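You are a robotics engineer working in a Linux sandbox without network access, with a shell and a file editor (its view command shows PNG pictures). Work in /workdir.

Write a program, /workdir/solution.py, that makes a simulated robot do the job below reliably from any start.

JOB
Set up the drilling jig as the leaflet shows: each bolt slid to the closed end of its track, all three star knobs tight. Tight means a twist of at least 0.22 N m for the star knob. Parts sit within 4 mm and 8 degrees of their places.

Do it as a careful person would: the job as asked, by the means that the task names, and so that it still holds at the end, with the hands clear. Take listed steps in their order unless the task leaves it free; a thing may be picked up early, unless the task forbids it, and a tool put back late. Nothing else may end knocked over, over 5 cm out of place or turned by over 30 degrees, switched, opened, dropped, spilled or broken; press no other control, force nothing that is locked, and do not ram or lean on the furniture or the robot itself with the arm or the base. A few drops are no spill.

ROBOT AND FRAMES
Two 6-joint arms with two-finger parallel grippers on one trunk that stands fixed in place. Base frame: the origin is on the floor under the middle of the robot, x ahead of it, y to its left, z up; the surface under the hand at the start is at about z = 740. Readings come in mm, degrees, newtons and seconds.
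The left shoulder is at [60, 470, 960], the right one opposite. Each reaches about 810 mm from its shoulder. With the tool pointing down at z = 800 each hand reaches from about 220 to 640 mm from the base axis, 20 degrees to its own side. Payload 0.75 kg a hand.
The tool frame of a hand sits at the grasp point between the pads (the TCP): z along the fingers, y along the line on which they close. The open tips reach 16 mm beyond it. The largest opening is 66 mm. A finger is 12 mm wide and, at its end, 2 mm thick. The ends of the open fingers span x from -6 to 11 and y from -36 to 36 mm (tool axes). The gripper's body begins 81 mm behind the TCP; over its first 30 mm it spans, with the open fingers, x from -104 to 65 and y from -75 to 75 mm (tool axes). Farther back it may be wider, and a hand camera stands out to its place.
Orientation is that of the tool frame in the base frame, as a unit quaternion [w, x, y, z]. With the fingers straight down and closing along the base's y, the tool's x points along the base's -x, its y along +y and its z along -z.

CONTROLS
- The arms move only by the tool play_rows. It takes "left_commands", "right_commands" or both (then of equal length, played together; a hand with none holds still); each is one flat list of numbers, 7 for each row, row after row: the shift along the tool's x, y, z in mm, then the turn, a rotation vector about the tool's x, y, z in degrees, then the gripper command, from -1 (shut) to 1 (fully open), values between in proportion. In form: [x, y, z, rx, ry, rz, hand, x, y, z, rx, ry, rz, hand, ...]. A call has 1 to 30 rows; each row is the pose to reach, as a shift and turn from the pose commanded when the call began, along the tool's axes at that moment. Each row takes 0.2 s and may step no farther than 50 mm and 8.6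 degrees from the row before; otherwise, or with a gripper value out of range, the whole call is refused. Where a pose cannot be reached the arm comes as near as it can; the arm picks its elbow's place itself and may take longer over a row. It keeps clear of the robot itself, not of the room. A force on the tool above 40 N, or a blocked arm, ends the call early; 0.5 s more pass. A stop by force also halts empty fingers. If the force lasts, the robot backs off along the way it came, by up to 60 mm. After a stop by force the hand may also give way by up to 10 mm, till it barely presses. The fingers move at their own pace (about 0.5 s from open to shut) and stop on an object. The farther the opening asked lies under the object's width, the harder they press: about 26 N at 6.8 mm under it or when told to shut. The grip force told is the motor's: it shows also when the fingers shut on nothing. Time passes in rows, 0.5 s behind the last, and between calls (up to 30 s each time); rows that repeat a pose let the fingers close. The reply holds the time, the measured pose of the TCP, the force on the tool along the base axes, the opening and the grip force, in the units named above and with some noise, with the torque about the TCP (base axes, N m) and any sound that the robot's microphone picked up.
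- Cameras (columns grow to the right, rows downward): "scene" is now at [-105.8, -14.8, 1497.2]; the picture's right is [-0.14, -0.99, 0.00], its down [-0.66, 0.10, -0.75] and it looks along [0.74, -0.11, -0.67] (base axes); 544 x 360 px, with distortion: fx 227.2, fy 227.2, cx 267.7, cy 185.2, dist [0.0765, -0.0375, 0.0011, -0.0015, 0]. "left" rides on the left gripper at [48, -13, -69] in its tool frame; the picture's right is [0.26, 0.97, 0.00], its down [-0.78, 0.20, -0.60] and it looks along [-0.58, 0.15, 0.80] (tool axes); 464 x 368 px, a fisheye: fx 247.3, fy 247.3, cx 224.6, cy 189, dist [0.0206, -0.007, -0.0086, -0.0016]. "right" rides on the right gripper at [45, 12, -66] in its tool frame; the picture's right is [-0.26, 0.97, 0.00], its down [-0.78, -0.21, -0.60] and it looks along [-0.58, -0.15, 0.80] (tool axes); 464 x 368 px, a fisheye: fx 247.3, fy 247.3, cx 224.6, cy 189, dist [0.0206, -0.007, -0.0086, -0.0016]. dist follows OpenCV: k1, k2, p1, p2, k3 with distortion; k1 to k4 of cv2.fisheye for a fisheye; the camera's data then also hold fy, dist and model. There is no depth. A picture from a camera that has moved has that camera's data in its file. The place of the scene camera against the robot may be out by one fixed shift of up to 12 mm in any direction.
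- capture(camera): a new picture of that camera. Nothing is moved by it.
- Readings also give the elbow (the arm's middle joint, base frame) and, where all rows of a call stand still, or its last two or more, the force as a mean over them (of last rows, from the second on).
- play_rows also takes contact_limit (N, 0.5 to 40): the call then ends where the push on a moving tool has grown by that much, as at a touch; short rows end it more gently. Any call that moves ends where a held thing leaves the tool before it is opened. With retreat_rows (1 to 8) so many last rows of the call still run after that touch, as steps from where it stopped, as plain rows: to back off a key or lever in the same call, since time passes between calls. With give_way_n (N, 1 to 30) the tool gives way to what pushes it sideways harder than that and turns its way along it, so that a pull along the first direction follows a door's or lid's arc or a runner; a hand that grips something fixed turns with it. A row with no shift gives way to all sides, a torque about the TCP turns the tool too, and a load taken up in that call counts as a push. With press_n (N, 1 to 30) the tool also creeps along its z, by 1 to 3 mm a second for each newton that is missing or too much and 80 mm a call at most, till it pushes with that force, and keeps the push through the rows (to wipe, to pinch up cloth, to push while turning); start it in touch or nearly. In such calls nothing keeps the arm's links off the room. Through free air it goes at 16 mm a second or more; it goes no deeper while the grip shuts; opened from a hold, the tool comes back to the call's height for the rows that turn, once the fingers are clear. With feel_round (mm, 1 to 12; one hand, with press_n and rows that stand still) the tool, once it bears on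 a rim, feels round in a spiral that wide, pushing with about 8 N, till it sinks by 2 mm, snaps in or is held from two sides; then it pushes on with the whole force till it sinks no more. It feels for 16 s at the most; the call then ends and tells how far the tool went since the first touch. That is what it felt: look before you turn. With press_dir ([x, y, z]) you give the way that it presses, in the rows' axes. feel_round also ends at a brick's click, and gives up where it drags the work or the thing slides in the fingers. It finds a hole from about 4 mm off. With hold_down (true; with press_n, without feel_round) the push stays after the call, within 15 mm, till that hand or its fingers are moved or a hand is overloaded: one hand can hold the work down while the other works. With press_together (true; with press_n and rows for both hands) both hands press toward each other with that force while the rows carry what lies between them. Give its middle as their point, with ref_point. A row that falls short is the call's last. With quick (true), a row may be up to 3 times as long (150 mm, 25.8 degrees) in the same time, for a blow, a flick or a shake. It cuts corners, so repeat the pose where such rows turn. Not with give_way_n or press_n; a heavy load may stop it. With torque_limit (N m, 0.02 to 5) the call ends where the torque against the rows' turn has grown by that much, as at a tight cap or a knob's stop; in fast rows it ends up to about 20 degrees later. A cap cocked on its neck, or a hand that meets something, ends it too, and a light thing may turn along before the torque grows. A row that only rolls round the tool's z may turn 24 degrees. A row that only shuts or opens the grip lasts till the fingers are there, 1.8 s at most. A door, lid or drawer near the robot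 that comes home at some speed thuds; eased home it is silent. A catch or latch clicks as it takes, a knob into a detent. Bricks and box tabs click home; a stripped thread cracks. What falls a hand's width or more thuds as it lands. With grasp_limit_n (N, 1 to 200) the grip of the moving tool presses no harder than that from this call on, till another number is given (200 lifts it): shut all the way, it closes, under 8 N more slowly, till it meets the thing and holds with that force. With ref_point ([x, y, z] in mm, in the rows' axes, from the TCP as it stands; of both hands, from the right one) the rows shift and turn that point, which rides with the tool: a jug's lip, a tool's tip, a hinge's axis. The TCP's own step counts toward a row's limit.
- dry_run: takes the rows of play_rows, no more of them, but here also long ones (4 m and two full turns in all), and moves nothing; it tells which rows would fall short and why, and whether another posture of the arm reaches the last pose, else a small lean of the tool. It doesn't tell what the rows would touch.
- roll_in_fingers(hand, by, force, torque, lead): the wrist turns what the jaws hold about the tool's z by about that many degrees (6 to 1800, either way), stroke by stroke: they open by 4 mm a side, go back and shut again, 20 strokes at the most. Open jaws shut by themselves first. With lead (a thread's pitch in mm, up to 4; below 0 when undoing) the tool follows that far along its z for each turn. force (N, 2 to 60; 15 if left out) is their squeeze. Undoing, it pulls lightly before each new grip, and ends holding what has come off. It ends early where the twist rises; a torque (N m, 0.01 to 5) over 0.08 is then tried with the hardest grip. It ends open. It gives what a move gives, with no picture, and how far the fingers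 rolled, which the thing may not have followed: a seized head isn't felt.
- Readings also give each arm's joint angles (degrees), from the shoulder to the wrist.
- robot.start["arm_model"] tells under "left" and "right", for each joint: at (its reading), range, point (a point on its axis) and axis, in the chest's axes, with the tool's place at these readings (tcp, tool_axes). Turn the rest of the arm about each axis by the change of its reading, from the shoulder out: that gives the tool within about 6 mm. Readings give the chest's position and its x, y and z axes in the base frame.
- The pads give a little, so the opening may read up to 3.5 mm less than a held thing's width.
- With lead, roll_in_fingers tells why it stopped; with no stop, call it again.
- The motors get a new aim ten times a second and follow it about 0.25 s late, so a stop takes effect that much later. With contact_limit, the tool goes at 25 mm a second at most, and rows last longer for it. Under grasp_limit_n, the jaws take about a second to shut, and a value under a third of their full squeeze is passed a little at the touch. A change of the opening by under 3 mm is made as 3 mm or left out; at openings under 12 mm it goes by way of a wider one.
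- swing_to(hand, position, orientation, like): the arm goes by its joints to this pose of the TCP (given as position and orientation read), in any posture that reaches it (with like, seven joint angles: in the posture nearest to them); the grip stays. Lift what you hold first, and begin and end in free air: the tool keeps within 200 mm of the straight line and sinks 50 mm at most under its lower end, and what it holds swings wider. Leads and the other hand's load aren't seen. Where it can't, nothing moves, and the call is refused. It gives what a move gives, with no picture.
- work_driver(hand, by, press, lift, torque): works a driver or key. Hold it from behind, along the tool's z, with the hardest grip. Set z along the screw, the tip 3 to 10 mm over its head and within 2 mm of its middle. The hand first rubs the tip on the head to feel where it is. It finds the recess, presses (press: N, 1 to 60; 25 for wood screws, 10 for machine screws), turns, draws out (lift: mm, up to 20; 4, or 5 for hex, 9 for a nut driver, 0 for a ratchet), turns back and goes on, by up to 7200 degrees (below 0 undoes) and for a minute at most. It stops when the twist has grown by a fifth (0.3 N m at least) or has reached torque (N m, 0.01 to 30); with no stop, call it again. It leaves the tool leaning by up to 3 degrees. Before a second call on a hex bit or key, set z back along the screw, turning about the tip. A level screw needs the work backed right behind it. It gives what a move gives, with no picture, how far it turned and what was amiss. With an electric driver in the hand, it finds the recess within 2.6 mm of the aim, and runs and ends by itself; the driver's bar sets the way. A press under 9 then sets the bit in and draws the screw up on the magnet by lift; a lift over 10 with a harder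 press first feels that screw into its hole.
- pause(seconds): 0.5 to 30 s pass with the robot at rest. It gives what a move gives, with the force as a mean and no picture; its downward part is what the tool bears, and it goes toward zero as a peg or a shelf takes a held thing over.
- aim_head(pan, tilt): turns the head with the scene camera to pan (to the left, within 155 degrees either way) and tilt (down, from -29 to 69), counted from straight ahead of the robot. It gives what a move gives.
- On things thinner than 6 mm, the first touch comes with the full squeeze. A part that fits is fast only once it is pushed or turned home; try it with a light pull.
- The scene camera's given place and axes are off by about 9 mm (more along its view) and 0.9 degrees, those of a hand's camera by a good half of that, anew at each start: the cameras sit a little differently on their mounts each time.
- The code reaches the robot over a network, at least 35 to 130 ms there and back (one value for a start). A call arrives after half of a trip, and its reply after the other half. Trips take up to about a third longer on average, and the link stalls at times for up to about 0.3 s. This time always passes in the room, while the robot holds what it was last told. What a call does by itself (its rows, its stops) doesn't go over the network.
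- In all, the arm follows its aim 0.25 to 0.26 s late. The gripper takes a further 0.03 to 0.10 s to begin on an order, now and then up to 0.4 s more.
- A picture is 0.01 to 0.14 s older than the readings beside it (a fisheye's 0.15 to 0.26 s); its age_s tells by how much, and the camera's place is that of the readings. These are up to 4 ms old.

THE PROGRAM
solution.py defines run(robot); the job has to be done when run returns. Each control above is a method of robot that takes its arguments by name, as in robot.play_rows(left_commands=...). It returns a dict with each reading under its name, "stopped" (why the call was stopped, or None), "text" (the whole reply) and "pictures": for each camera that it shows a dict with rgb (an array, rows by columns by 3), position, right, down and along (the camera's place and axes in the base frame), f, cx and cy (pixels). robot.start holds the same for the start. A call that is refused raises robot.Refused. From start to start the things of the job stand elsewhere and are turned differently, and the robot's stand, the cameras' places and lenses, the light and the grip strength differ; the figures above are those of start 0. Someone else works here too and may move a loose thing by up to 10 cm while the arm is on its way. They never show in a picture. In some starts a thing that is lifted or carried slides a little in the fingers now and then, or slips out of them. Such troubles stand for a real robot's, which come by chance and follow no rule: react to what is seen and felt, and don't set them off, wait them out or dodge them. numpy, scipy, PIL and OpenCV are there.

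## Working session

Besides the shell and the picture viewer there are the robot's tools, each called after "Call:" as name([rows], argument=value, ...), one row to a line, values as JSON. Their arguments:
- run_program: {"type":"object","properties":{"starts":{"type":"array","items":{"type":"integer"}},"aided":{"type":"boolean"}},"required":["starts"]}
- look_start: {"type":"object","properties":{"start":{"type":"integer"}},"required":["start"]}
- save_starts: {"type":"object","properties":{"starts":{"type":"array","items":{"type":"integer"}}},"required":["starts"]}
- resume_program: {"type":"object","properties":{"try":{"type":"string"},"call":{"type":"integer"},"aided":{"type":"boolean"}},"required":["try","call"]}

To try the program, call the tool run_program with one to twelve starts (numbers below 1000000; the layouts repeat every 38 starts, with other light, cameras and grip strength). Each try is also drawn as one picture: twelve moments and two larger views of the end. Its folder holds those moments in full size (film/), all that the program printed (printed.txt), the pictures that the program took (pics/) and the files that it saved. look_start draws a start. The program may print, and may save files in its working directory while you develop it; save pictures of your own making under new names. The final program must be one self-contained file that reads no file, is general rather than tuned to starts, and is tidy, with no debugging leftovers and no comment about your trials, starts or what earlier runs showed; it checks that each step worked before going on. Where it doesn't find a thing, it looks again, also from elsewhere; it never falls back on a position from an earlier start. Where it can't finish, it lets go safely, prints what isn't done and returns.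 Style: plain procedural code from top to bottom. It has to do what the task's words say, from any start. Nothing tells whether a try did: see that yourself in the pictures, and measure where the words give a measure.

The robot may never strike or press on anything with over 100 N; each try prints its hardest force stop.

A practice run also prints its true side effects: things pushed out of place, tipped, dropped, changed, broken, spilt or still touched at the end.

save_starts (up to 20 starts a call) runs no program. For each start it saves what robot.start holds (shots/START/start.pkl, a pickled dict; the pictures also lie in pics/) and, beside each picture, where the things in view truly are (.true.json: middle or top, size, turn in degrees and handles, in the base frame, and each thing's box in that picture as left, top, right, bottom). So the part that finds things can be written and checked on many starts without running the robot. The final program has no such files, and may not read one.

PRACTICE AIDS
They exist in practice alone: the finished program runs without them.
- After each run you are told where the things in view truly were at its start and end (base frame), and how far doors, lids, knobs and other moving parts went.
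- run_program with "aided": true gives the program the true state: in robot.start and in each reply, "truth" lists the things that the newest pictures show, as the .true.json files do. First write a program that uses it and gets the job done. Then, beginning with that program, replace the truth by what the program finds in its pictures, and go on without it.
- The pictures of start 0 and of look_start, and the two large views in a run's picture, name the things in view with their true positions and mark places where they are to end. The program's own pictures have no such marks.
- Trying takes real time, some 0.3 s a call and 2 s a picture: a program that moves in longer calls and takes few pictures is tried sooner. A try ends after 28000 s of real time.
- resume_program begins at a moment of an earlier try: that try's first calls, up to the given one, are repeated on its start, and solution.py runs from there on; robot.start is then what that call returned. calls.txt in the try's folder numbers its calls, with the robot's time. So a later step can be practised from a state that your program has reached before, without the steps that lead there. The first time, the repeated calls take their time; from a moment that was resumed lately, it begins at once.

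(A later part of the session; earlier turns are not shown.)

```bash
cd /workdir; cat src/c_vision.py src/f_survey.py
```

```text
# ---------------------------------------------------------------- pictures and fitting

CHANNELS = np.array([[1 / 3, 1 / 3, 1 / 3], [0.5, 0.5, -1], [1, -1, 0]], np.float32)


def given_place(picture):
    """The camera's pose as the robot reports it."""
    pose = shift(*picture['position'])
    u, _, v = np.linalg.svd(np.array([picture['right'], picture['down'], picture['along']]).T)
    pose[:3, :3] = u @ v
    return pose


def project(view, points):
    """Pixels of points given in the camera's frame."""
    x, y, z = np.moveaxis(points, -1, 0)
    k = [float(c) for c in view['dist']]
    if view['model'] == 'fisheye':
        r = np.sqrt(x * x + y * y) + 1e-6
        angle = np.minimum(np.arctan2(r, z), 1.35)
        a2 = angle * angle
        scale = angle * (1 + a2 * (k[0] + a2 * (k[1] + a2 * (k[2] + a2 * k[3])))) / r
        u, v = x * scale, y * scale
    else:
        a, b = x / z, y / z
        r2 = np.minimum(a * a + b * b, 3)
        scale = 1 + r2 * (k[0] + r2 * (k[1] + r2 * k[4]))
        u = a * scale + 2 * k[2] * a * b + k[3] * (r2 + 2 * a * a)
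        v = b * scale + k[2] * (r2 + 2 * b * b) + 2 * k[3] * a * b
    return np.stack([view['f'] * u + view['cx'], view['fy'] * v + view['cy']], -1)


def pixels(view, points):
    return project(view, apply(inv(view['eye']), points))


def sample(image, uv):
    return cv2.remap(image, np.ascontiguousarray(uv, np.float32), None, cv2.INTER_LINEAR)


def develop(picture, eye):
    """A view: the picture with its camera's pose, its brightness, yellow and red, their slopes, and where glare hides edges."""
    view = {key: picture[key] for key in ('rgb', 'f', 'fy', 'cx', 'cy', 'dist', 'model')}
    image = cv2.GaussianBlur(picture['rgb'].astype(np.float32), (0, 0), 0.7)
    level = 8 * (cv2.GaussianBlur(image, (0, 0), 3) + 25)
    view['slopes'] = [cv2.Sobel(image, cv2.CV_32F, a, 1 - a) / level @ CHANNELS.T for a in (1, 0)]
    view['tone'] = np.log(image + 25) @ CHANNELS.T
    view['legible'] = np.where(cv2.erode(picture['rgb'][..., 1], np.ones((3, 3), np.uint8)) > 246, 0.2, 1).astype(np.float32)
    view['eye'] = eye
    view['free'] = np.zeros(image.shape[:2], np.float32)
    view['free'][2:-2, 2:-2] = 1
    if view['model'] == 'fisheye':
        v, u = np.indices(image.shape[:2])
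        view['free'][np.hypot(u - view['cx'], v - view['cy']) > 248] = 0
    return view


def mask_fingers(view, mount, width):
    outline = np.array([[-45, 12, -100], [-26, 6, -50], [-2, -0.6, 16.8], [10.5, -0.6, 16.8], [17, 14, -15],
                        [24, 45, -42], [40, 130, -70], [-45, 130, -100]], float)
    dense = np.concatenate([np.linspace(a, b, 12) for a, b in zip(outline, np.roll(outline, -1, 0))])
    for s in (-1, 1):
        uv = project(view, apply(inv(mount), (dense + [0, width / 2, 0]) * [1, s, 1]))
        cv2.fillPoly(view['free'], [np.round(uv).astype(np.int32)], 0)


def blocked(points, rays, length, solids):
    """Whether the rays from the points run through one of the solids within that length."""
    hit = np.zeros(len(points), bool)
    for planes in solids:
        rate = rays @ planes[:, :3].T
        reach = -(points @ planes[:, :3].T + planes[:, 3] + 0.25) / np.where(np.abs(rate) < 1e-9, 1e-9, rate)
        enter = np.where(rate <= -1e-9, reach, 0).max(1)
        hit |= np.maximum(enter, 0) < np.minimum(np.where(rate > -1e-9, reach, 1e9).min(1), length)
    return hit


def showing(view, model, pose, screens=()):
    """The edge points of a shape that a camera can see: place, direction across, tint and length."""
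    eye = spot(inv(pose) @ view['eye'])
    facing = np.einsum('mfk,mk->mf', model['faces'], eye - model['at'])
    crease = (facing > 0).all(1)
    sharp = (model['faces'][:, 0] * model['faces'][:, 1]).sum(1) < 0.5
    keep = np.nonzero(~(facing < 0).all(1) & (~crease | sharp))[0]
    at, crease, plain = model['at'][keep], crease[keep], ~model['faces'][keep].any((1, 2))
    far = norm(eye - at, axis=1)
    rays = (eye - at) / far[:, None]
    crease |= ~plain & blocked(at, -rays, 1e3, model['solids'])
    across = np.cross(model['along'][keep], rays)
    length = norm(across, axis=1) * view['f'] / far
    across = unit(across) * np.where((across * model['inward'][keep]).sum(1) < 0, -1, 1)[:, None]
    weight = np.minimum(length / 4, 1.5) * np.where(crease, model['creases'], 1)
    seen = (weight > 0) & ~blocked(at, rays, far, model['solids'] + [planes @ pose for planes in screens])
    return at[seen], across[seen], (model['tint'][keep] * ~crease[:, None])[seen], weight[seen]


def trace(view, uv, normals, tints, reach):
    """For each point, how far along its normal the likeliest edge lies, and how clear that edge is."""
    steps = span(np.ceil(2 * reach) / 2 + 0.5, 0.5)
    probes = uv[:, None] + steps[:, None] * normals[:, None]
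    du, dv = (sample(slope, probes) for slope in view['slopes'])
    nu, nv = normals[:, 0, None, None], normals[:, 1, None, None]
    over, along, signed = du * nu + dv * nv, dv * nu - du * nv, tints.any(1)[:, None]
    rise = np.where(signed, (over * tints[:, None]).sum(2), norm(over, axis=2))
    skew = np.where(signed, np.abs((along * tints[:, None]).sum(2)), norm(along, axis=2))
    strength = np.maximum(rise - 1.2 * skew, 0) * (sample(view['free'], probes) > 0.5)
    peak = (rise[:, 1:-1] >= rise[:, :-2]) & (rise[:, 1:-1] > rise[:, 2:])
    merit = peak * (strength / (strength + 0.06))[:, 1:-1] * np.exp(-(steps[1:-1] / reach) ** 2)
    row, k = np.arange(len(uv)), merit.argmax(1) + 1
    a, b, c = rise[row, k - 1], rise[row, k], rise[row, k + 1]
    offset = steps[k] + 0.5 * np.clip(0.5 * (a - c) / np.minimum(a - 2 * b + c, -1e-9), -0.5, 0.5)
    found = (strength[row, k] * (merit.max(1) > 0)) ** 2
    return offset, found / (found + 0.025 ** 2)


def refine(views, model, pose, spread, reaches=(8, 5, 3, 2, 2), expected=None, screens=()):
    """Fit a shape to the edges in some views.

    The pose is believed to lie within spread (mm and degrees along its own axes) of the expected one.
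    The result holds the pose, the fit's information and the share of the edges that was found, on the
    whole, in the worst parts of the outline, and of the edges across its x and y.
    """
    expected = pose if expected is None else expected
    prior = np.diag(1 / np.square(spread)) if np.ndim(spread) == 1 else spread
    for reach in reaches:
        rows = [np.zeros((0, 10))]
        for view in views:
            at, across, tints, weight = showing(view, model, pose, screens)
            camera = inv(view['eye']) @ pose
            uv = project(view, apply(camera, at))
            free = sample(view['free'], uv[None])[0] > 0.9 if len(at) else []
            if not np.any(free):
                continue
            at, across, tints, uv = at[free], across[free], tints[free], uv[free]
            weight = weight[free] * sample(view['legible'], uv[None])[0]
            rates = np.stack([project(view, apply(camera, at + 0.05 * e)) - uv for e in np.eye(3)], 1) / 0.05
            sight = unit(at - spot(inv(camera)))
            tangent = unit(np.einsum('mk,mku->mu', np.cross(across, sight), rates))
            normals = tangent[:, ::-1] * [1, -1]
            pull = np.einsum('mku,mu->mk', rates, normals)
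            sign = np.sign((pull * across).sum(1))[:, None]
            offset, clear = trace(view, uv, normals * sign, tints, reach)
            bearing = np.arctan2(*(uv - uv.mean(0)).T)
            rows.append(np.c_[pull * sign, np.radians(np.cross(at, pull * sign)), offset, clear, weight, bearing])
        rows = np.concatenate(rows)
        slope, (offset, clear, weight, bearing) = rows[:, :6], rows[:, 6:].T
        step, home = np.zeros(6), gap(pose, expected)
        for scale in np.geomspace(reach / 2, max(0.35, reach / 8), 6):
            trust = weight * clear / (1 + ((slope @ step - offset) / scale) ** 2) / max(scale, 0.5) ** 2 / 8
            information = slope.T @ (slope * trust[:, None])
            step = np.linalg.solve(information + prior, slope.T @ (trust * offset) + prior @ home)
        pose = pose @ nudge(step)
    found, order = weight * clear * np.exp(-(slope @ step - offset) ** 2), np.argsort(bearing)
    sector = (7.999 * np.cumsum(weight[order]) / (weight.sum() + 1e-9)).astype(int)
    shares = np.sort(np.bincount(sector, found[order], 8)) * 8 / (weight.sum() + 2)
    return {'pose': pose, 'information': information, 'found': found.sum(), 'match': shares.mean(), 'all round': shares[:3].mean(),
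            'across': found @ slope[:, :2] ** 2 / (weight @ slope[:, :2] ** 2 + 4)}


def belief(pose, point, spread, frame=np.eye(4)):
    """How firmly a pose is believed, from the spread of one of its points and of its attitude along a frame's axes."""
    axes, lever = frame[:3, :3].T @ pose[:3, :3], np.radians(np.cross(np.eye(3), point)).T
    rates = np.block([[axes, axes @ lever], [np.zeros((3, 3)), axes]]) / np.array(spread, float)[:, None]
    return rates.T @ rates


def sweep(views, model, poses, shifts, width, count, screens=()):
    """Score each pose at each shift by the contrast across its edges; return the best few that differ."""
    scores = np.zeros((len(poses), len(shifts)))
    for score, pose in zip(scores, poses):
        seen = np.zeros(len(shifts))
        total = 0.0
        for view in views:
            at, across, tints, weight = showing(view, model, pose, screens)
            if not len(at):
                continue
            chosen = np.searchsorted(np.cumsum(weight), (np.arange(48) + 0.5) / 48 * weight.sum())
            at, across, tints = at[chosen], across[chosen], tints[chosen].astype(np.float32)
            camera = inv(view['eye'])
            probes = apply(camera @ pose, np.r_[at + width * across, at - width * across]).astype(np.float32)
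            uv = project(view, probes + (shifts @ camera[:3, :3].T).astype(np.float32)[:, None])
            tone, free = sample(view['tone'], uv), sample(view['free'], uv)
            step, free = tone[:, :48] - tone[:, 48:], free[:, :48] * free[:, 48:]
            rise = np.where(tints.any(1), np.einsum('smk,mk->sm', step, tints),
                            np.sqrt(np.einsum('smk,smk->sm', step, step)) - 0.04)
            score += (free * rise / (np.abs(rise) + 0.12)).sum(1)
            seen += free.sum(1)
            total += 48
        score /= np.maximum(seen, 0.5 * total + 1)
    best, origins = [], np.array([pose[:3, 3] for pose in poses])[:, None] + shifts
    turns = np.array([pose[:3, :3].ravel() for pose in poses])
    for _ in range(count):
        p, s = np.unravel_index(scores.argmax(), scores.shape)
        best.append((scores[p, s], shift(*shifts[s]) @ poses[p]))
        alike = norm(turns - turns[p], axis=1) < 0.6
        scores[alike[:, None] & (norm(origins - origins[p, s], axis=2) < 3 * width)] = -1
    return best


def merit(fit):
    """How good a fit is; one that has slid along its long edges counts less."""
    return 0.75 * fit['match'] + 0.25 * fit['across'].min()


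def search(views, model, poses, shifts, width, spread, count=4, reaches=(10, 6, 4, 3, 2, 2), screens=()):
    """The best fit of a shape that starts from one of many coarse guesses."""
    return max((refine(views, model, pose, spread, reaches, screens=screens)
                for _, pose in sweep(views, model, poses, shifts, width, count, screens)), key=merit)


# ---------------------------------------------------------------- what lies where

CELL, MAP_ORIGIN, MAP_SIZE = 2.0, np.array([100.0, -760.0]), (420, 760)
COUNTS = {'insert': 1, 'bolt': 3, 'fence': 1, 'knob': 3, 'stop': 1}
GRAIN = {'insert': 4.0, 'bolt': 2.0, 'fence': 4.0, 'knob': 3.0, 'stop': 3.5}
CONVINCING = {'insert': 0.36, 'bolt': 0.2, 'fence': 0.36, 'knob': 0.32, 'stop': 0.4}


def cells(points):
    return np.clip(np.round((points[..., :2] - MAP_ORIGIN) / CELL), 0, np.subtract(MAP_SIZE, 1)).astype(np.int32)


def height_at(heights, points):
    index = cells(np.asarray(points))
    return heights[index[..., 0], index[..., 1]]


def footprint(points):
    layer = np.zeros(MAP_SIZE, np.uint8)
    return cv2.fillConvexPoly(layer, cv2.convexHull(np.ascontiguousarray(cells(points)[:, ::-1])), 1) > 0


def widen(heights, radius):
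    return cv2.dilate(heights, cv2.getStructuringElement(cv2.MORPH_ELLIPSE, (2 * int(radius / CELL) + 1,) * 2))


def height_map(cell, parts, with_base=True):
    """The height of the table, the fixtures, the base and some parts, seen from above."""
    heights = np.full(MAP_SIZE, TABLE, np.float32)
    if with_base:
        sunk = [(box(x - 6, x + 6, -100, TRACK_END, 0, 0), 0.5) for x in (-TRACK_X, TRACK_X)]
        sunk += [(box(-x, x, -y, y, 0, 0) + [*POCKET, 0], POCKET_DEPTH) for x, y in ((48, 19), (27, 27))]
        for outline, depth in [(BASE['bodies'][0], 0)] + sunk:
            heights[footprint(apply(cell['base'], outline))] = TABLE + BASE_TOP - depth
    things = [(FIXTURES[name], pose) for name, pose in cell['fixtures'].items()]
    for model, pose in things + [(KINDS[part['kind']], part['pose']) for part in parts]:
        for body in model['bodies']:
            points = apply(pose, body)
            heights = np.maximum(heights, footprint(points) * np.float32(points[:, 2].max()))
    return heights


def others(cell, part=None):
    """The parts that lie about or are fitted, except one."""
    return [other for other in cell['parts'] if other is not part and other['state'] != 'held']


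def fitted(cell, kind):
    return next((part for part in cell['parts'] if part['kind'] == kind and part['state'] == 'fitted'), None)


def on_base(cell, part):
    x, y, z = spot(inv(cell['base']), *centre(part))
    return abs(x) < 150 and abs(y) < 100 and z > BASE_TOP


def screens_of(cell, but=None):
    """The solids of all parts but one, in the room's frame."""
    return [planes @ inv(part['pose']) for part in cell['parts'] if part is not but
            for planes in KINDS[part['kind']]['solids']]


def clearness(view, points, margin=10):
    """How well a view shows some points: 0 where they are hidden or outside it."""
    free = cv2.erode(view['free'], np.ones((2 * margin + 1,) * 2, np.uint8), borderValue=0)
    uv = np.clip(pixels(view, points), -1, 1000)
    return sample(free, uv[:, None])[:, 0] * (200 / norm(points - spot(view['eye']), axis=1)) ** 4


def corner_strength(view):
    du, dv = view['slopes']
    weight = cv2.erode(view['free'], np.ones((5, 5), np.uint8)) / ((du * du + dv * dv).sum(2) + 0.04 ** 2)
    a, b, c = (cv2.GaussianBlur(x.sum(2) * weight, (0, 0), 6) for x in (du * du, du * dv, dv * dv))
    return (a + c) / 2 - np.hypot((a - c) / 2, b)


def redness(view):
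    return cv2.GaussianBlur(np.maximum(view['tone'][..., 2] - 0.55, 0) * view['free'], (0, 0), 10)


def leads(cell, views, cue, count):
    """The places over the table where a cue is strongest."""
    points = lattice(np.arange(cell['edge'] + 25, 800, 5), span(580, 5), [TABLE + 20])
    points = points[height_at(height_map(cell, []), points) < TABLE + 60]
    weights = np.array([clearness(view, points) for view in views])
    values = np.array([sample(cue(view), pixels(view, points)[:, None])[:, 0] for view in views])
    strength = (weights * values).sum(0) / (weights.sum(0) + 0.15)
    found = []
    while len(found) < count and strength.max() > 0.02:
        found.append(points[strength.argmax()])
        strength[norm(points - found[-1], axis=1) < 28] = 0
    return found


def weigh(views, kind, pose, screens=()):
    """Fit a part from a rough pose; its match is taken view by view, as views never quite agree."""
    model, grain = KINDS[kind], GRAIN[kind] * (1.6 if len(views) == 1 else 1)
    prior = belief(pose, model['middle'], [8, 8, 3, 8, 8, 15])
    pose = refine(views, model, pose, prior, (3 * grain, 2 * grain, grain + 1, 3), screens=screens)['pose']
    prior = belief(pose, model['middle'], [2] * 6)
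    fits = [refine([view], model, pose, prior, (4, 3, 2), screens=screens) for view in views]
    return {'kind': kind, 'pose': pose, 'state': 'loose', 'match': np.mean([(fit['match'], fit['all round']) for fit in fits])}


def recognise(cell, views, kind, point, radius, but=None):
    """The best fit of a part of one kind that lies, in any way, within a radius of a point."""
    shown = [clearness(view, np.array([point]), 12)[0] + 1e-9 for view in views]
    views = [views[k] for k in np.argsort(shown)[::-1][:2] if shown[k] > 0.2 * max(shown)]
    ground = height_map(cell, [part for part in others(cell, but) if part['kind'] in ('fence', 'insert')])
    shifts = lattice(span(radius, GRAIN[kind]), span(radius, GRAIN[kind]), [0])
    shifts = shifts[norm(shifts, axis=1) <= radius * 1.15]
    shifts[:, 2] = height_at(ground, shifts + point) - height_at(ground, point)
    poses = shift(*point[:2], height_at(ground, point)) @ resting(kind, 5 if kind == 'fence' else 15)[0]
    guesses = sweep(views, KINDS[kind], poses, shifts, 0.75 * GRAIN[kind], 4)
    parts = [weigh(views, kind, pose) for _, pose in guesses]
    for part in parts:
        part['match'] *= any(clearness(view, centre(part)[None], 8)[0] > 0.05 for view in views)
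    return max(parts, key=lambda part: part['match'])


def missing(cell, kind):
    return COUNTS[kind] - sum(part['kind'] == kind for part in cell['parts'])


def taken(cell, point, margin):
    """Whether a point lies at a small part that is known already, or where a closer look showed nothing."""
    places = [centre(part) for part in others(cell) if part['kind'] != 'fence'] + cell['false leads']
    return any(norm((place - point)[:2]) < margin for place in places)


def explain(cell, views):
    """Fit the large things to some views; return copies of the views without those things' edges."""
    spread, reaches = [12, 12, 3, 1, 1, 4], (20, 14, 9, 6, 4, 3)
    for name, pose in cell['fixtures'].items():
        fit = refine(views, FIXTURES[name], pose, spread, reaches, screens=screens_of(cell))
        if fit['all round'] > 0.1:
            cell['fixtures'][name] = flat(*fit['pose'][:2, 3], heading(fit['pose']))
    things = [(FIXTURES[name], pose) for name, pose in cell['fixtures'].items()] + [(BASE, cell['base'])]
    for part in others(cell):
        if part['kind'] == 'fence':
            if part['state'] == 'loose':
                part['pose'] = refine(views, KINDS['fence'], part['pose'], spread, reaches)['pose']
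            things.append((KINDS['fence'], part['pose']))
    edges = [apply(pose, np.r_[model['at'], np.array(convex(model['bodies'][0], ANY, 4))[:, :3]]) for model, pose in things]
    sheet = apply(cell['fixtures']['leaflet'], FIXTURES['leaflet']['at'])
    plain = []
    for view in views:
        unknown = np.ones(view['free'].shape, np.uint8)
        for u, v in pixels(view, np.concatenate(edges)).round().astype(int):
            cv2.circle(unknown, (u, v), 4, 0, -1)
        cv2.fillPoly(unknown, [pixels(view, sheet).round().astype(np.int32)], 0)
        plain.append(dict(view, slopes=[slope * unknown[..., None] for slope in view['slopes']]))
    return plain


def gather(cell, views):
    """Add the missing small parts that some views show to the list of parts."""
    plain = explain(cell, views)
    tiles = lattice(np.arange(cell['edge'] + 60, 720, 70), span(560, 70), [TABLE])
    shown = np.max([clearness(view, tiles) for view in views], 0)
    tiles = [tiles[k] for k in np.argsort(tiles[:, 1]) if shown[k] > 0.2]
    corners = leads(cell, plain, corner_strength, 12)
    for kind, places, radius in (('fence', tiles, 44), ('stop', leads(cell, views, redness, 2), 21), ('knob', corners, 18),
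                                 ('bolt', corners, 22), ('insert', tiles, 44)):
        found = []
        for point in places:
            if sum(part['match'] > CONVINCING[kind] + 0.15 for part in found) >= missing(cell, kind):
                break
            if places is tiles or not taken(cell, point, 26):
                part = recognise(cell, plain if places is tiles else views, kind, point, radius)
                if kind == 'bolt' and on_base(cell, part):
                    part['match'] = min(part['match'], 1.7 * recognise(cell, plain, kind, centre(part), 4)['match'])
                rivals = [other['match'] for other in found if norm(centre(other) - centre(part)) < 20]
                if part['match'] > max(rivals + [CONVINCING[kind]]) and not taken(cell, centre(part), 18):
                    found = [other for other in found if norm(centre(other) - centre(part)) >= 20] + [part]
        cell['parts'] += sorted(found, key=lambda part: -part['match'])[:missing(cell, kind)]


def table_edge(view):
    """How far ahead the table begins."""
    model = shape(line([0, -450, 0], [0, 450, 0], [1, 0, 0], BRIGHT, 80))
    steps = sweep([view], model, [flat(300, 0, yaw) for yaw in span(6, 1)], lattice(span(120, 3), [0], [0]), 5, 6)
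    return max(pose[0, 3] for score, pose in steps if score >= 0.65 * steps[0][0])


def find_large_things(cell, view):
    """Find the boards, the leaflet, the fence and the table's edge in the scene camera's view."""
    for name, middle in (('knob board', (500, 300)), ('fence board', (500, -300)), ('leaflet', (820, 0))):
        cell['fixtures'][name] = in_scene(view, FIXTURES[name], (*middle, TABLE), range(-130, -49, 5))['pose']
    cell['edge'] = table_edge(view)
    fit = in_scene(view, KINDS['fence'], (490, -250, TABLE + BOARD_TOP), range(0, 360, 6))
    if missing(cell, 'fence') and fit['match'] > CONVINCING['fence']:
        cell['parts'].append({'kind': 'fence', 'pose': fit['pose'], 'state': 'loose', 'match': fit['match']})
```

```bash
cd /workdir; cat src/d_motion.py src/e_calibration.py
```

```text
# ---------------------------------------------------------------- moving an arm

FRICTION = np.array([0.25, 0.6, 0.4, 0.03, 0.03, 0.08])
MOST_SAG = np.array([3, 5, 5, 3, 4, 1])
ROLL_END = 172.5


def read_pose(reply, side):
    w, x, y, z = reply[side + '_orientation']
    pose = shift(*reply[side + '_position'])
    pose[:3, :3] = Rotation.from_quat([x, y, z, w]).as_matrix()
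    return pose


def new_arm(robot, side):
    pose = read_pose(robot.start, side)
    q = inverse(side, pose)
    return {'robot': robot, 'side': side, 'errors': np.zeros(9), 'command': pose, 'q': q, 'aim': q,
            'way': np.zeros(6), 'sag': np.zeros(6), 'friction': FRICTION.copy(), 'opening': FULL_WIDTH,
            'width': robot.start[side + '_width'], 'reply': robot.start, 'load': None, 'mount': None, 'adrift': False,
            'given_mount': inv(pose) @ given_place(robot.start['pictures'][side])}


def tool(arm):
    return true_pose(arm['side'], arm['errors'], arm['q'])


def aimed(arm):
    """Where the tool would be if nothing held it back."""
    return true_pose(arm['side'], arm['errors'], arm['aim'])


def note(arm, reply):
    arm['reply'], arm['width'] = reply, reply[arm['side'] + '_width']
    arm['q'] = inverse(arm['side'], read_pose(reply, arm['side']))


def resume(arm):
    """After a stop the command is where the arm is, but for a roll that shows at the next free move."""
    arm.update(aim=arm['q'], way=np.zeros(6), sag=np.zeros(6), command=forward(arm['side'], arm['q']), adrift=True)


def drive(arm, path, free=True, pace=(45.0, 8.0), rest=0, **options):
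    """Play a path of joint angles, leading each joint by what its sag and friction will hold back.

    In free air the lag that remains at the end corrects the estimates of both.
    """
    side, before, old_way = arm['side'], arm['q'], arm['way']
    poses = [arm['command']]
    for q in path:
        q = np.r_[q[:5], np.clip(arm['aim'][5] + wrap(q[5] - arm['aim'][5]), -ROLL_END, ROLL_END)]
        arm['way'] = np.where(np.abs(q - arm['aim']) > 0.01, np.sign(q - arm['aim']), arm['way'])
        arm['aim'] = q
        pose = forward(side, q + arm['sag'] + arm['way'] * arm['friction'])
        step = gap(poses[-1], pose)
        poses += between(poses[-1], pose, 1 + int(max(norm(step[:3]) / pace[0], norm(step[3:]) / pace[1])))
    poses = poses[1:] + poses[-1:] * rest
    for first in range(0, len(poses), 30):
        rows = [[*gap(arm['command'], pose), 2 * arm['opening'] / FULL_WIDTH - 1] for pose in poses[first:first + 30]]
        reply = arm['robot'].play_rows(**{side + '_commands': [float(v) for v in np.ravel(rows)]}, **options)
        arm['command'] = poses[first:first + 30][-1]
        note(arm, reply)
        if reply['stopped']:
            resume(arm)
            if 'torque_limit' in options and 'torque' in reply['stopped']:
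                return
            raise Trouble(f"the {side} arm was stopped ({reply['stopped']})")
        if 'out of reach' in reply['text']:
            short = gap(aimed(arm), tool(arm))
            resume(arm)
            say('  SHORT', short)
            if norm(short / [15, 15, 15, 8, 8, 25]) > 1:
                raise Trouble(f'the {side} arm fell short')
            return
    if free and np.abs(arm['aim'] - arm['q']).max() > 3: say('  LATE', arm['aim'] - arm['q'], arm['sag'], len(poses))
    if free:
        if arm['adrift']:
            arm['command'] = arm['command'] @ turn('z', arm['q'][5] - arm['aim'][5])
            arm.update(aim=np.r_[arm['aim'][:5], arm['q'][5]], adrift=False)
        if norm(gap(aimed(arm), tool(arm)) / [40, 40, 40, 9, 9, 9]) > 1:
            resume(arm)
            raise Trouble(f'the {side} arm did not get where it was sent')
        late = np.clip(arm['aim'] - arm['q'], -2, 2)
        turned_back = (arm['way'] * old_way < 0) & (norm((arm['q'] - before)[:3]) < 4)
        share = 0.35 * turned_back * np.clip(late, -0.5, 0.5)
        arm['friction'] = np.clip(arm['friction'] + share * arm['way'], 0.5 * FRICTION, 1.7 * FRICTION)
        arm['sag'] = np.clip(arm['sag'] + late - share, -MOST_SAG, MOST_SAG)
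        arm['aim'] = arm['q']


def glide(arm, goal, step=15.0, **options):
    """Move the tool along a straight line."""
    start = aimed(arm)
    way = gap(start, goal)
    path = between(start, goal, 1 + int(max(norm(way[:3]) / step, norm(way[3:]) / 6)))
    drive(arm, joints_for(arm, np.array(path)), **options)


def settle(arm, goal, point=(0, 0, 0), within=(2.0, 4.0)):
    """Bring a point that rides with the tool near to where the goal pose has it, sideways and in height."""
    for _ in range(4):
        now = tool(arm)
        miss, askew = spot(goal, *point) - spot(now, *point), norm(gap(now, goal)[3:])
        if norm(miss[:2]) < within[0] and abs(miss[2]) < within[1] and askew < 1.2:
            break
        q = joints_for(arm, goal)
        drive(arm, [np.where(np.abs(q - arm['q']) > [0.08, 0.15, 0.2, 0.25, 0.25, 0.25], q, arm['q'])])


def offset(pose, goal, point):
    """How far a point that rides with a pose is from where the goal has it, and the turn, along the room's axes."""
    return np.r_[spot(pose, *point) - spot(goal, *point), goal[:3, :3] @ gap(goal, pose)[3:]]


def ease(arm, way, step=3.0, free=False, **options):
    """Shift the tool's aim by a short way along the room's axes."""
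    glide(arm, shift(*way) @ aimed(arm), step, free=free, **options)


def wrist_turns(arm, point, moves):
    """The turns of the joints that shift a point of the tool by x and y and turn it about the upright, with the wrist alone."""
    now = tool(arm)
    rates = [offset(true_pose(arm['side'], arm['errors'], arm['q'] + step), now, point)[[0, 1, 5]] for step in np.eye(6)[3:]]
    return np.array(moves) @ inv(rates) @ np.eye(6)[3:]


def swivel(arm, point, moves):
    """Make small moves with the wrist, which does not stick."""
    drive(arm, arm['aim'] + wrist_turns(arm, point, moves), free=False)


def slack(arm):
    """Where the tool would be if nothing held its wrist back."""
    return true_pose(arm['side'], arm['errors'], np.r_[arm['q'][:3], arm['aim'][3:]])


def feed(arm, point, way, moves, **options):
    """Shift the tool's aim by a short way while the wrist makes small moves."""
    path = joints_for(arm, np.array(between(aimed(arm), shift(*way) @ aimed(arm), len(moves))))
    drive(arm, path + wrist_turns(arm, point, moves), free=False, **options)


def trim(arm, goal, point, tries=3):
    """Line a point of the tool up with a pose, at whatever height it is."""
    for _ in range(tries):
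        off = offset(tool(arm), goal, point)
        if norm(off[:2]) < 0.4 and abs(off[5]) < 0.3:
            break
        swivel(arm, point, [-off[[0, 1, 5]]])


def poise(arm, goal, point):
    """Come straight down on a pose, so that the joints are set for going on downward."""
    if joints_for(arm, goal)[2] < JOINT_LOW[2] - 8:
        raise Trouble(f"the work is too far for the {arm['side']} arm")
    glide(arm, shift(z=10) @ goal, step=8, rest=1)
    settle(arm, shift(z=10) @ goal, point)
    ease(arm, -offset(tool(arm), goal, point)[2] * UP, free=True)
    trim(arm, goal, point, 1)
    if norm(offset(tool(arm), goal, point)[:3]) > 18:
        raise Trouble(f"the {arm['side']} hand is held back")


def pressing(arm, point):
    """How far under a point of the tool its aim lies; each millimetre makes about two newtons."""
    return offset(tool(arm), aimed(arm), point)[2]


def lower(arm, goal, point, height):
    """Come down to a height over the goal in ever shorter steps, or until the tool is held up."""
    for _ in range(12):
        over = offset(tool(arm), goal, point)[2] - height
        if over < 0.3 or pressing(arm, point) > 3.5:
            break
        ease(arm, -min(0.25 + 0.5 * over, 2.5) * UP)


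def relieve(arm):
    """Take the lead off the large joints, so that they stay where they are when the fingers open."""
    arm.update(aim=np.r_[arm['q'][:3], arm['aim'][3:]], way=arm['way'] * [0, 0, 0, 1, 1, 1])
    drive(arm, [arm['aim']], free=False)


def roll(arm, angle, speed=21.0, **options):
    """Turn the last joint alone to an angle; return the twist that the tool meets there."""
    drive(arm, np.linspace(arm['aim'], np.r_[arm['aim'][:5], angle], 2 + int(abs(angle - arm['aim'][5]) / 110))[1:],
          free=False, pace=(45.0, speed), **options)
    return arm['reply'][arm['side'] + '_ft_torque'][2]


def reachable(arm, pose):
    """The pose, drawn in toward the shoulder if the wrist could not get that far."""
    wrist = spot(pose, z=-HAND) - shoulder(arm['side']) - arm['errors'][6:]
    excess = norm(wrist[:2]) - np.sqrt(595.0 ** 2 - wrist[2] ** 2)
    return shift(*-max(excess, 0) * unit(wrist[:2])) @ pose


def sweep_of(arm, start, goal):
    """The tool's poses when the joints turn evenly from one pose to another."""
    first, last = joints_for(arm, np.array([start, goal]))
    count = 2 + int(max(np.abs(last - first).max() / 7, norm(spot(goal) - spot(start)) / 30))
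    return np.array([true_pose(arm['side'], arm['errors'], q) for q in np.linspace(first, last, count + 1)])


def travel(arm, goal, height, **options):
    """Go up to a height, over to the goal by the joints, and down to it."""
    start = tool(arm)
    ends = [reachable(arm, shift(z=max(height - pose[2, 3], 0)) @ pose) for pose in (start, goal)]
    path = between(start, ends[0], 1 + int(norm(spot(ends[0]) - spot(start)) / 20))
    way = sweep_of(arm, *ends)
    for pose, level in zip(way[1:], np.linspace(ends[0][2, 3], ends[1][2, 3], len(way))[1:]):
        path.append(reachable(arm, shift(z=max(level - pose[2, 3], 0)) @ pose))
    path += between(ends[1], goal, 1 + int(norm(spot(ends[1]) - spot(goal)) / 20))
    path = joints_for(arm, np.array(path))
    path[:, 3:] = np.clip(path[:, 3:], JOINT_LOW[3:] - 4, JOINT_HIGH[3:] + 4)
    drive(arm, path, **options)


def set_fingers(arm, opening):
    if opening == arm['opening'] and abs(arm['width'] - opening) < 2:
        return
    arm['opening'] = float(opening)
    row = [0.0] * 6 + [2 * arm['opening'] / FULL_WIDTH - 1]
    note(arm, arm['robot'].play_rows(**{arm['side'] + '_commands': row}, grasp_limit_n=200))


def park(arm):
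    home = shift(330, 470 * SIDES[arm['side']], 960) @ DOWN
    if norm(spot(tool(arm)) - spot(home)) > 40:
        travel(arm, home, 930)


def snap(arm):
    """A view from the hand's camera."""
    side = arm['side']
    picture = arm['robot'].capture(camera=side)['pictures'][side]
    arm['q'] = inverse(side, given_place(picture) @ inv(arm['given_mount']))
    view = develop(picture, None if arm['mount'] is None else tool(arm) @ arm['mount'])
    view['q'], view['tool'] = arm['q'], tool(arm)
    if arm['mount'] is not None:
        mask_fingers(view, arm['mount'], arm['width'])
    return view


# ---------------------------------------------------------------- calibration

ATTITUDES = np.array([turn('z', toward) @ turn('y', -lean) @ turn('z', roll - toward) @ DOWN
                      for lean in (0, 15, 30, 45) for toward in range(0, 360 if lean else 1, 30)
                      for roll in range(0, 360, 15)])


def find_mount(arm):
    """Find where the hand's camera sits from the outline of the fingers in its picture."""
    s = SIDES[arm['side']]
    usual = shift(48, -12.5 * s, -68.5)
    u, _, v = np.linalg.svd([[0.256 * s, -0.7765, -0.5765], [0.967, 0.2065 * s, 0.152 * s], [0, -0.596, 0.803]])
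    usual[:3, :3] = u @ v
    arm['mount'] = None
    view = dict(snap(arm), eye=np.eye(4))
    model = finger_shape(arm['width'], inv(usual))
    fit = max((refine([view], model, shift(*guess), [3, 3, 7, 0.3, 0.3, 0.3], (20, 15, 10, 6, 4, 3, 3), np.eye(4))
               for guess in lattice(span(4, 4), span(4, 4), span(15, 6))), key=lambda fit: fit['match'])
    arm['mount'] = usual @ inv(fit['pose'])
    return fit['match'] > 0.72


def viewpoints(arm, point, distance, floor):
    """Tool poses above a floor that show the point between the finger tips, with their strain."""
    camera = spot(arm['mount'])
    seen = camera + distance * unit(np.array([12, 0, 16]) - camera)
    poses = ATTITUDES.copy()
    poses[:, :3, 3] = point - spot(ATTITUDES, *seen)
    cost = strain(arm, poses)
    lowest = apply(poses, gripper_points(FULL_WIDTH))[..., 2].min(1)
    good = np.isfinite(cost) & (lowest > floor)
    return poses[good], cost[good]


def look_over(cell):
    picture = cell['robot'].capture(camera='scene')['pictures']['scene']
    return develop(picture, given_place(picture))


def in_scene(view, model, middle, yaws):
    """Roughly where a large thing lies, in the scene camera's view."""
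    poses = [flat(*middle[:2], yaw, middle[2]) for yaw in yaws]
    return search([view], model, poses, lattice(span(176, 8), span(256, 8), [0]), 6, [20, 20, 3, 0.5, 0.5, 8], 6,
                  (4, 3, 2, 1.5))


def solve_errors(cell):
    """Joint offsets and shoulder shifts of both arms that best explain all sightings of the base."""
    sides = list(SIDES)

    def residuals(x):
        errors, place = x[:18].reshape(2, 9), x[18:]
        misses = [weight @ gap(true_pose(side, errors[sides.index(side)], q) @ seen, flat(*place))
                  for side, q, seen, weight in cell['sightings']]
        return np.r_[np.ravel(misses), (errors / np.repeat([2.5, 8], [6, 3])).ravel(), (place - cell['rough base']) / [25, 25, 3]]

    start = np.r_[np.ravel([cell[side]['errors'] for side in sides]), cell['rough base']]
    x = least_squares(residuals, start, loss='soft_l1', f_scale=2, max_nfev=30).x
    for side, errors in zip(sides, x[:18].reshape(2, 9)):
        cell[side]['errors'] = errors
    cell['base'] = flat(*x[-3:])


def sight_base(cell, arm, rough):
    """Look at the base and let the sighting correct the arm's model."""
    view = snap(arm)
    if rough:
        poses = [cell['base'] @ turn('z', flip + yaw) for flip in (0, 180) for yaw in span(9, 3)]
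        fit = search([view], BASE, poses, lattice(span(84, 6), span(84, 6), span(30, 15)), 5,
                     [20, 20, 20, 5, 5, 5], 10, (20, 14, 10, 6, 4, 3, 2, 2))
    else:
        poses = [cell['base'] @ turn('z', yaw) for yaw in span(4, 2)]
        fit = search([view], BASE, poses, lattice(span(21, 3), span(21, 3), span(12, 6)), 3,
                     [10, 10, 10, 3, 3, 3], 5, (14, 10, 6, 4, 3, 2, 2))
    if fit['match'] < 0.55:
        return False
    if gap(cell['base'], fit['pose'])[5] ** 2 > 90 ** 2:
        cell['rough base'][2] += 180
    doubt = inv(fit['information'] + 1e-3 * np.eye(6)) + np.diag(np.repeat([0.6, 0.2], 3) ** 2)
    cell['sightings'].append((arm['side'], view['q'], inv(view['tool']) @ fit['pose'], np.linalg.cholesky(inv(doubt)).T))
    solve_errors(cell)
    return True


def calibrate(cell, arm, count):
    """Sight the base from postures that differ as much as they can."""
    used = [q for side, q, *_ in cell['sightings'] if side == arm['side']]
    tried = list(used)
    for _ in range(count + 3):
        options = [viewpoints(arm, spot(cell['base'], z=BASE_TOP), distance, TABLE + 80) for distance in (175, 240)]
        poses, cost = (np.concatenate(column) for column in zip(*options))
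        cost += 0.03 * np.maximum(apply(poses, gripper_points(FULL_WIDTH))[..., 0].max(1) - cell['base'][0, 3] - 60, 0)
        q = joints_for(arm, poses)
        if used:
            cost -= np.min([norm((q - old) / [20, 25, 30, 50, 30, 150], axis=1) for old in tried], 0)
        else:
            cost += np.abs(q[:, [3, 5]]).sum(1) / 60 + sum(norm(q - old, axis=1) < 25 for old in tried)
        travel(arm, poses[cost.argmin()], TABLE + 130, rest=2)
        tried.append(arm['q'])
        if sight_base(cell, arm, len(used) < 2):
            used.append(arm['q'])
            count -= 1
            if not count:
                return
    raise Trouble('the base was not recognised')
```

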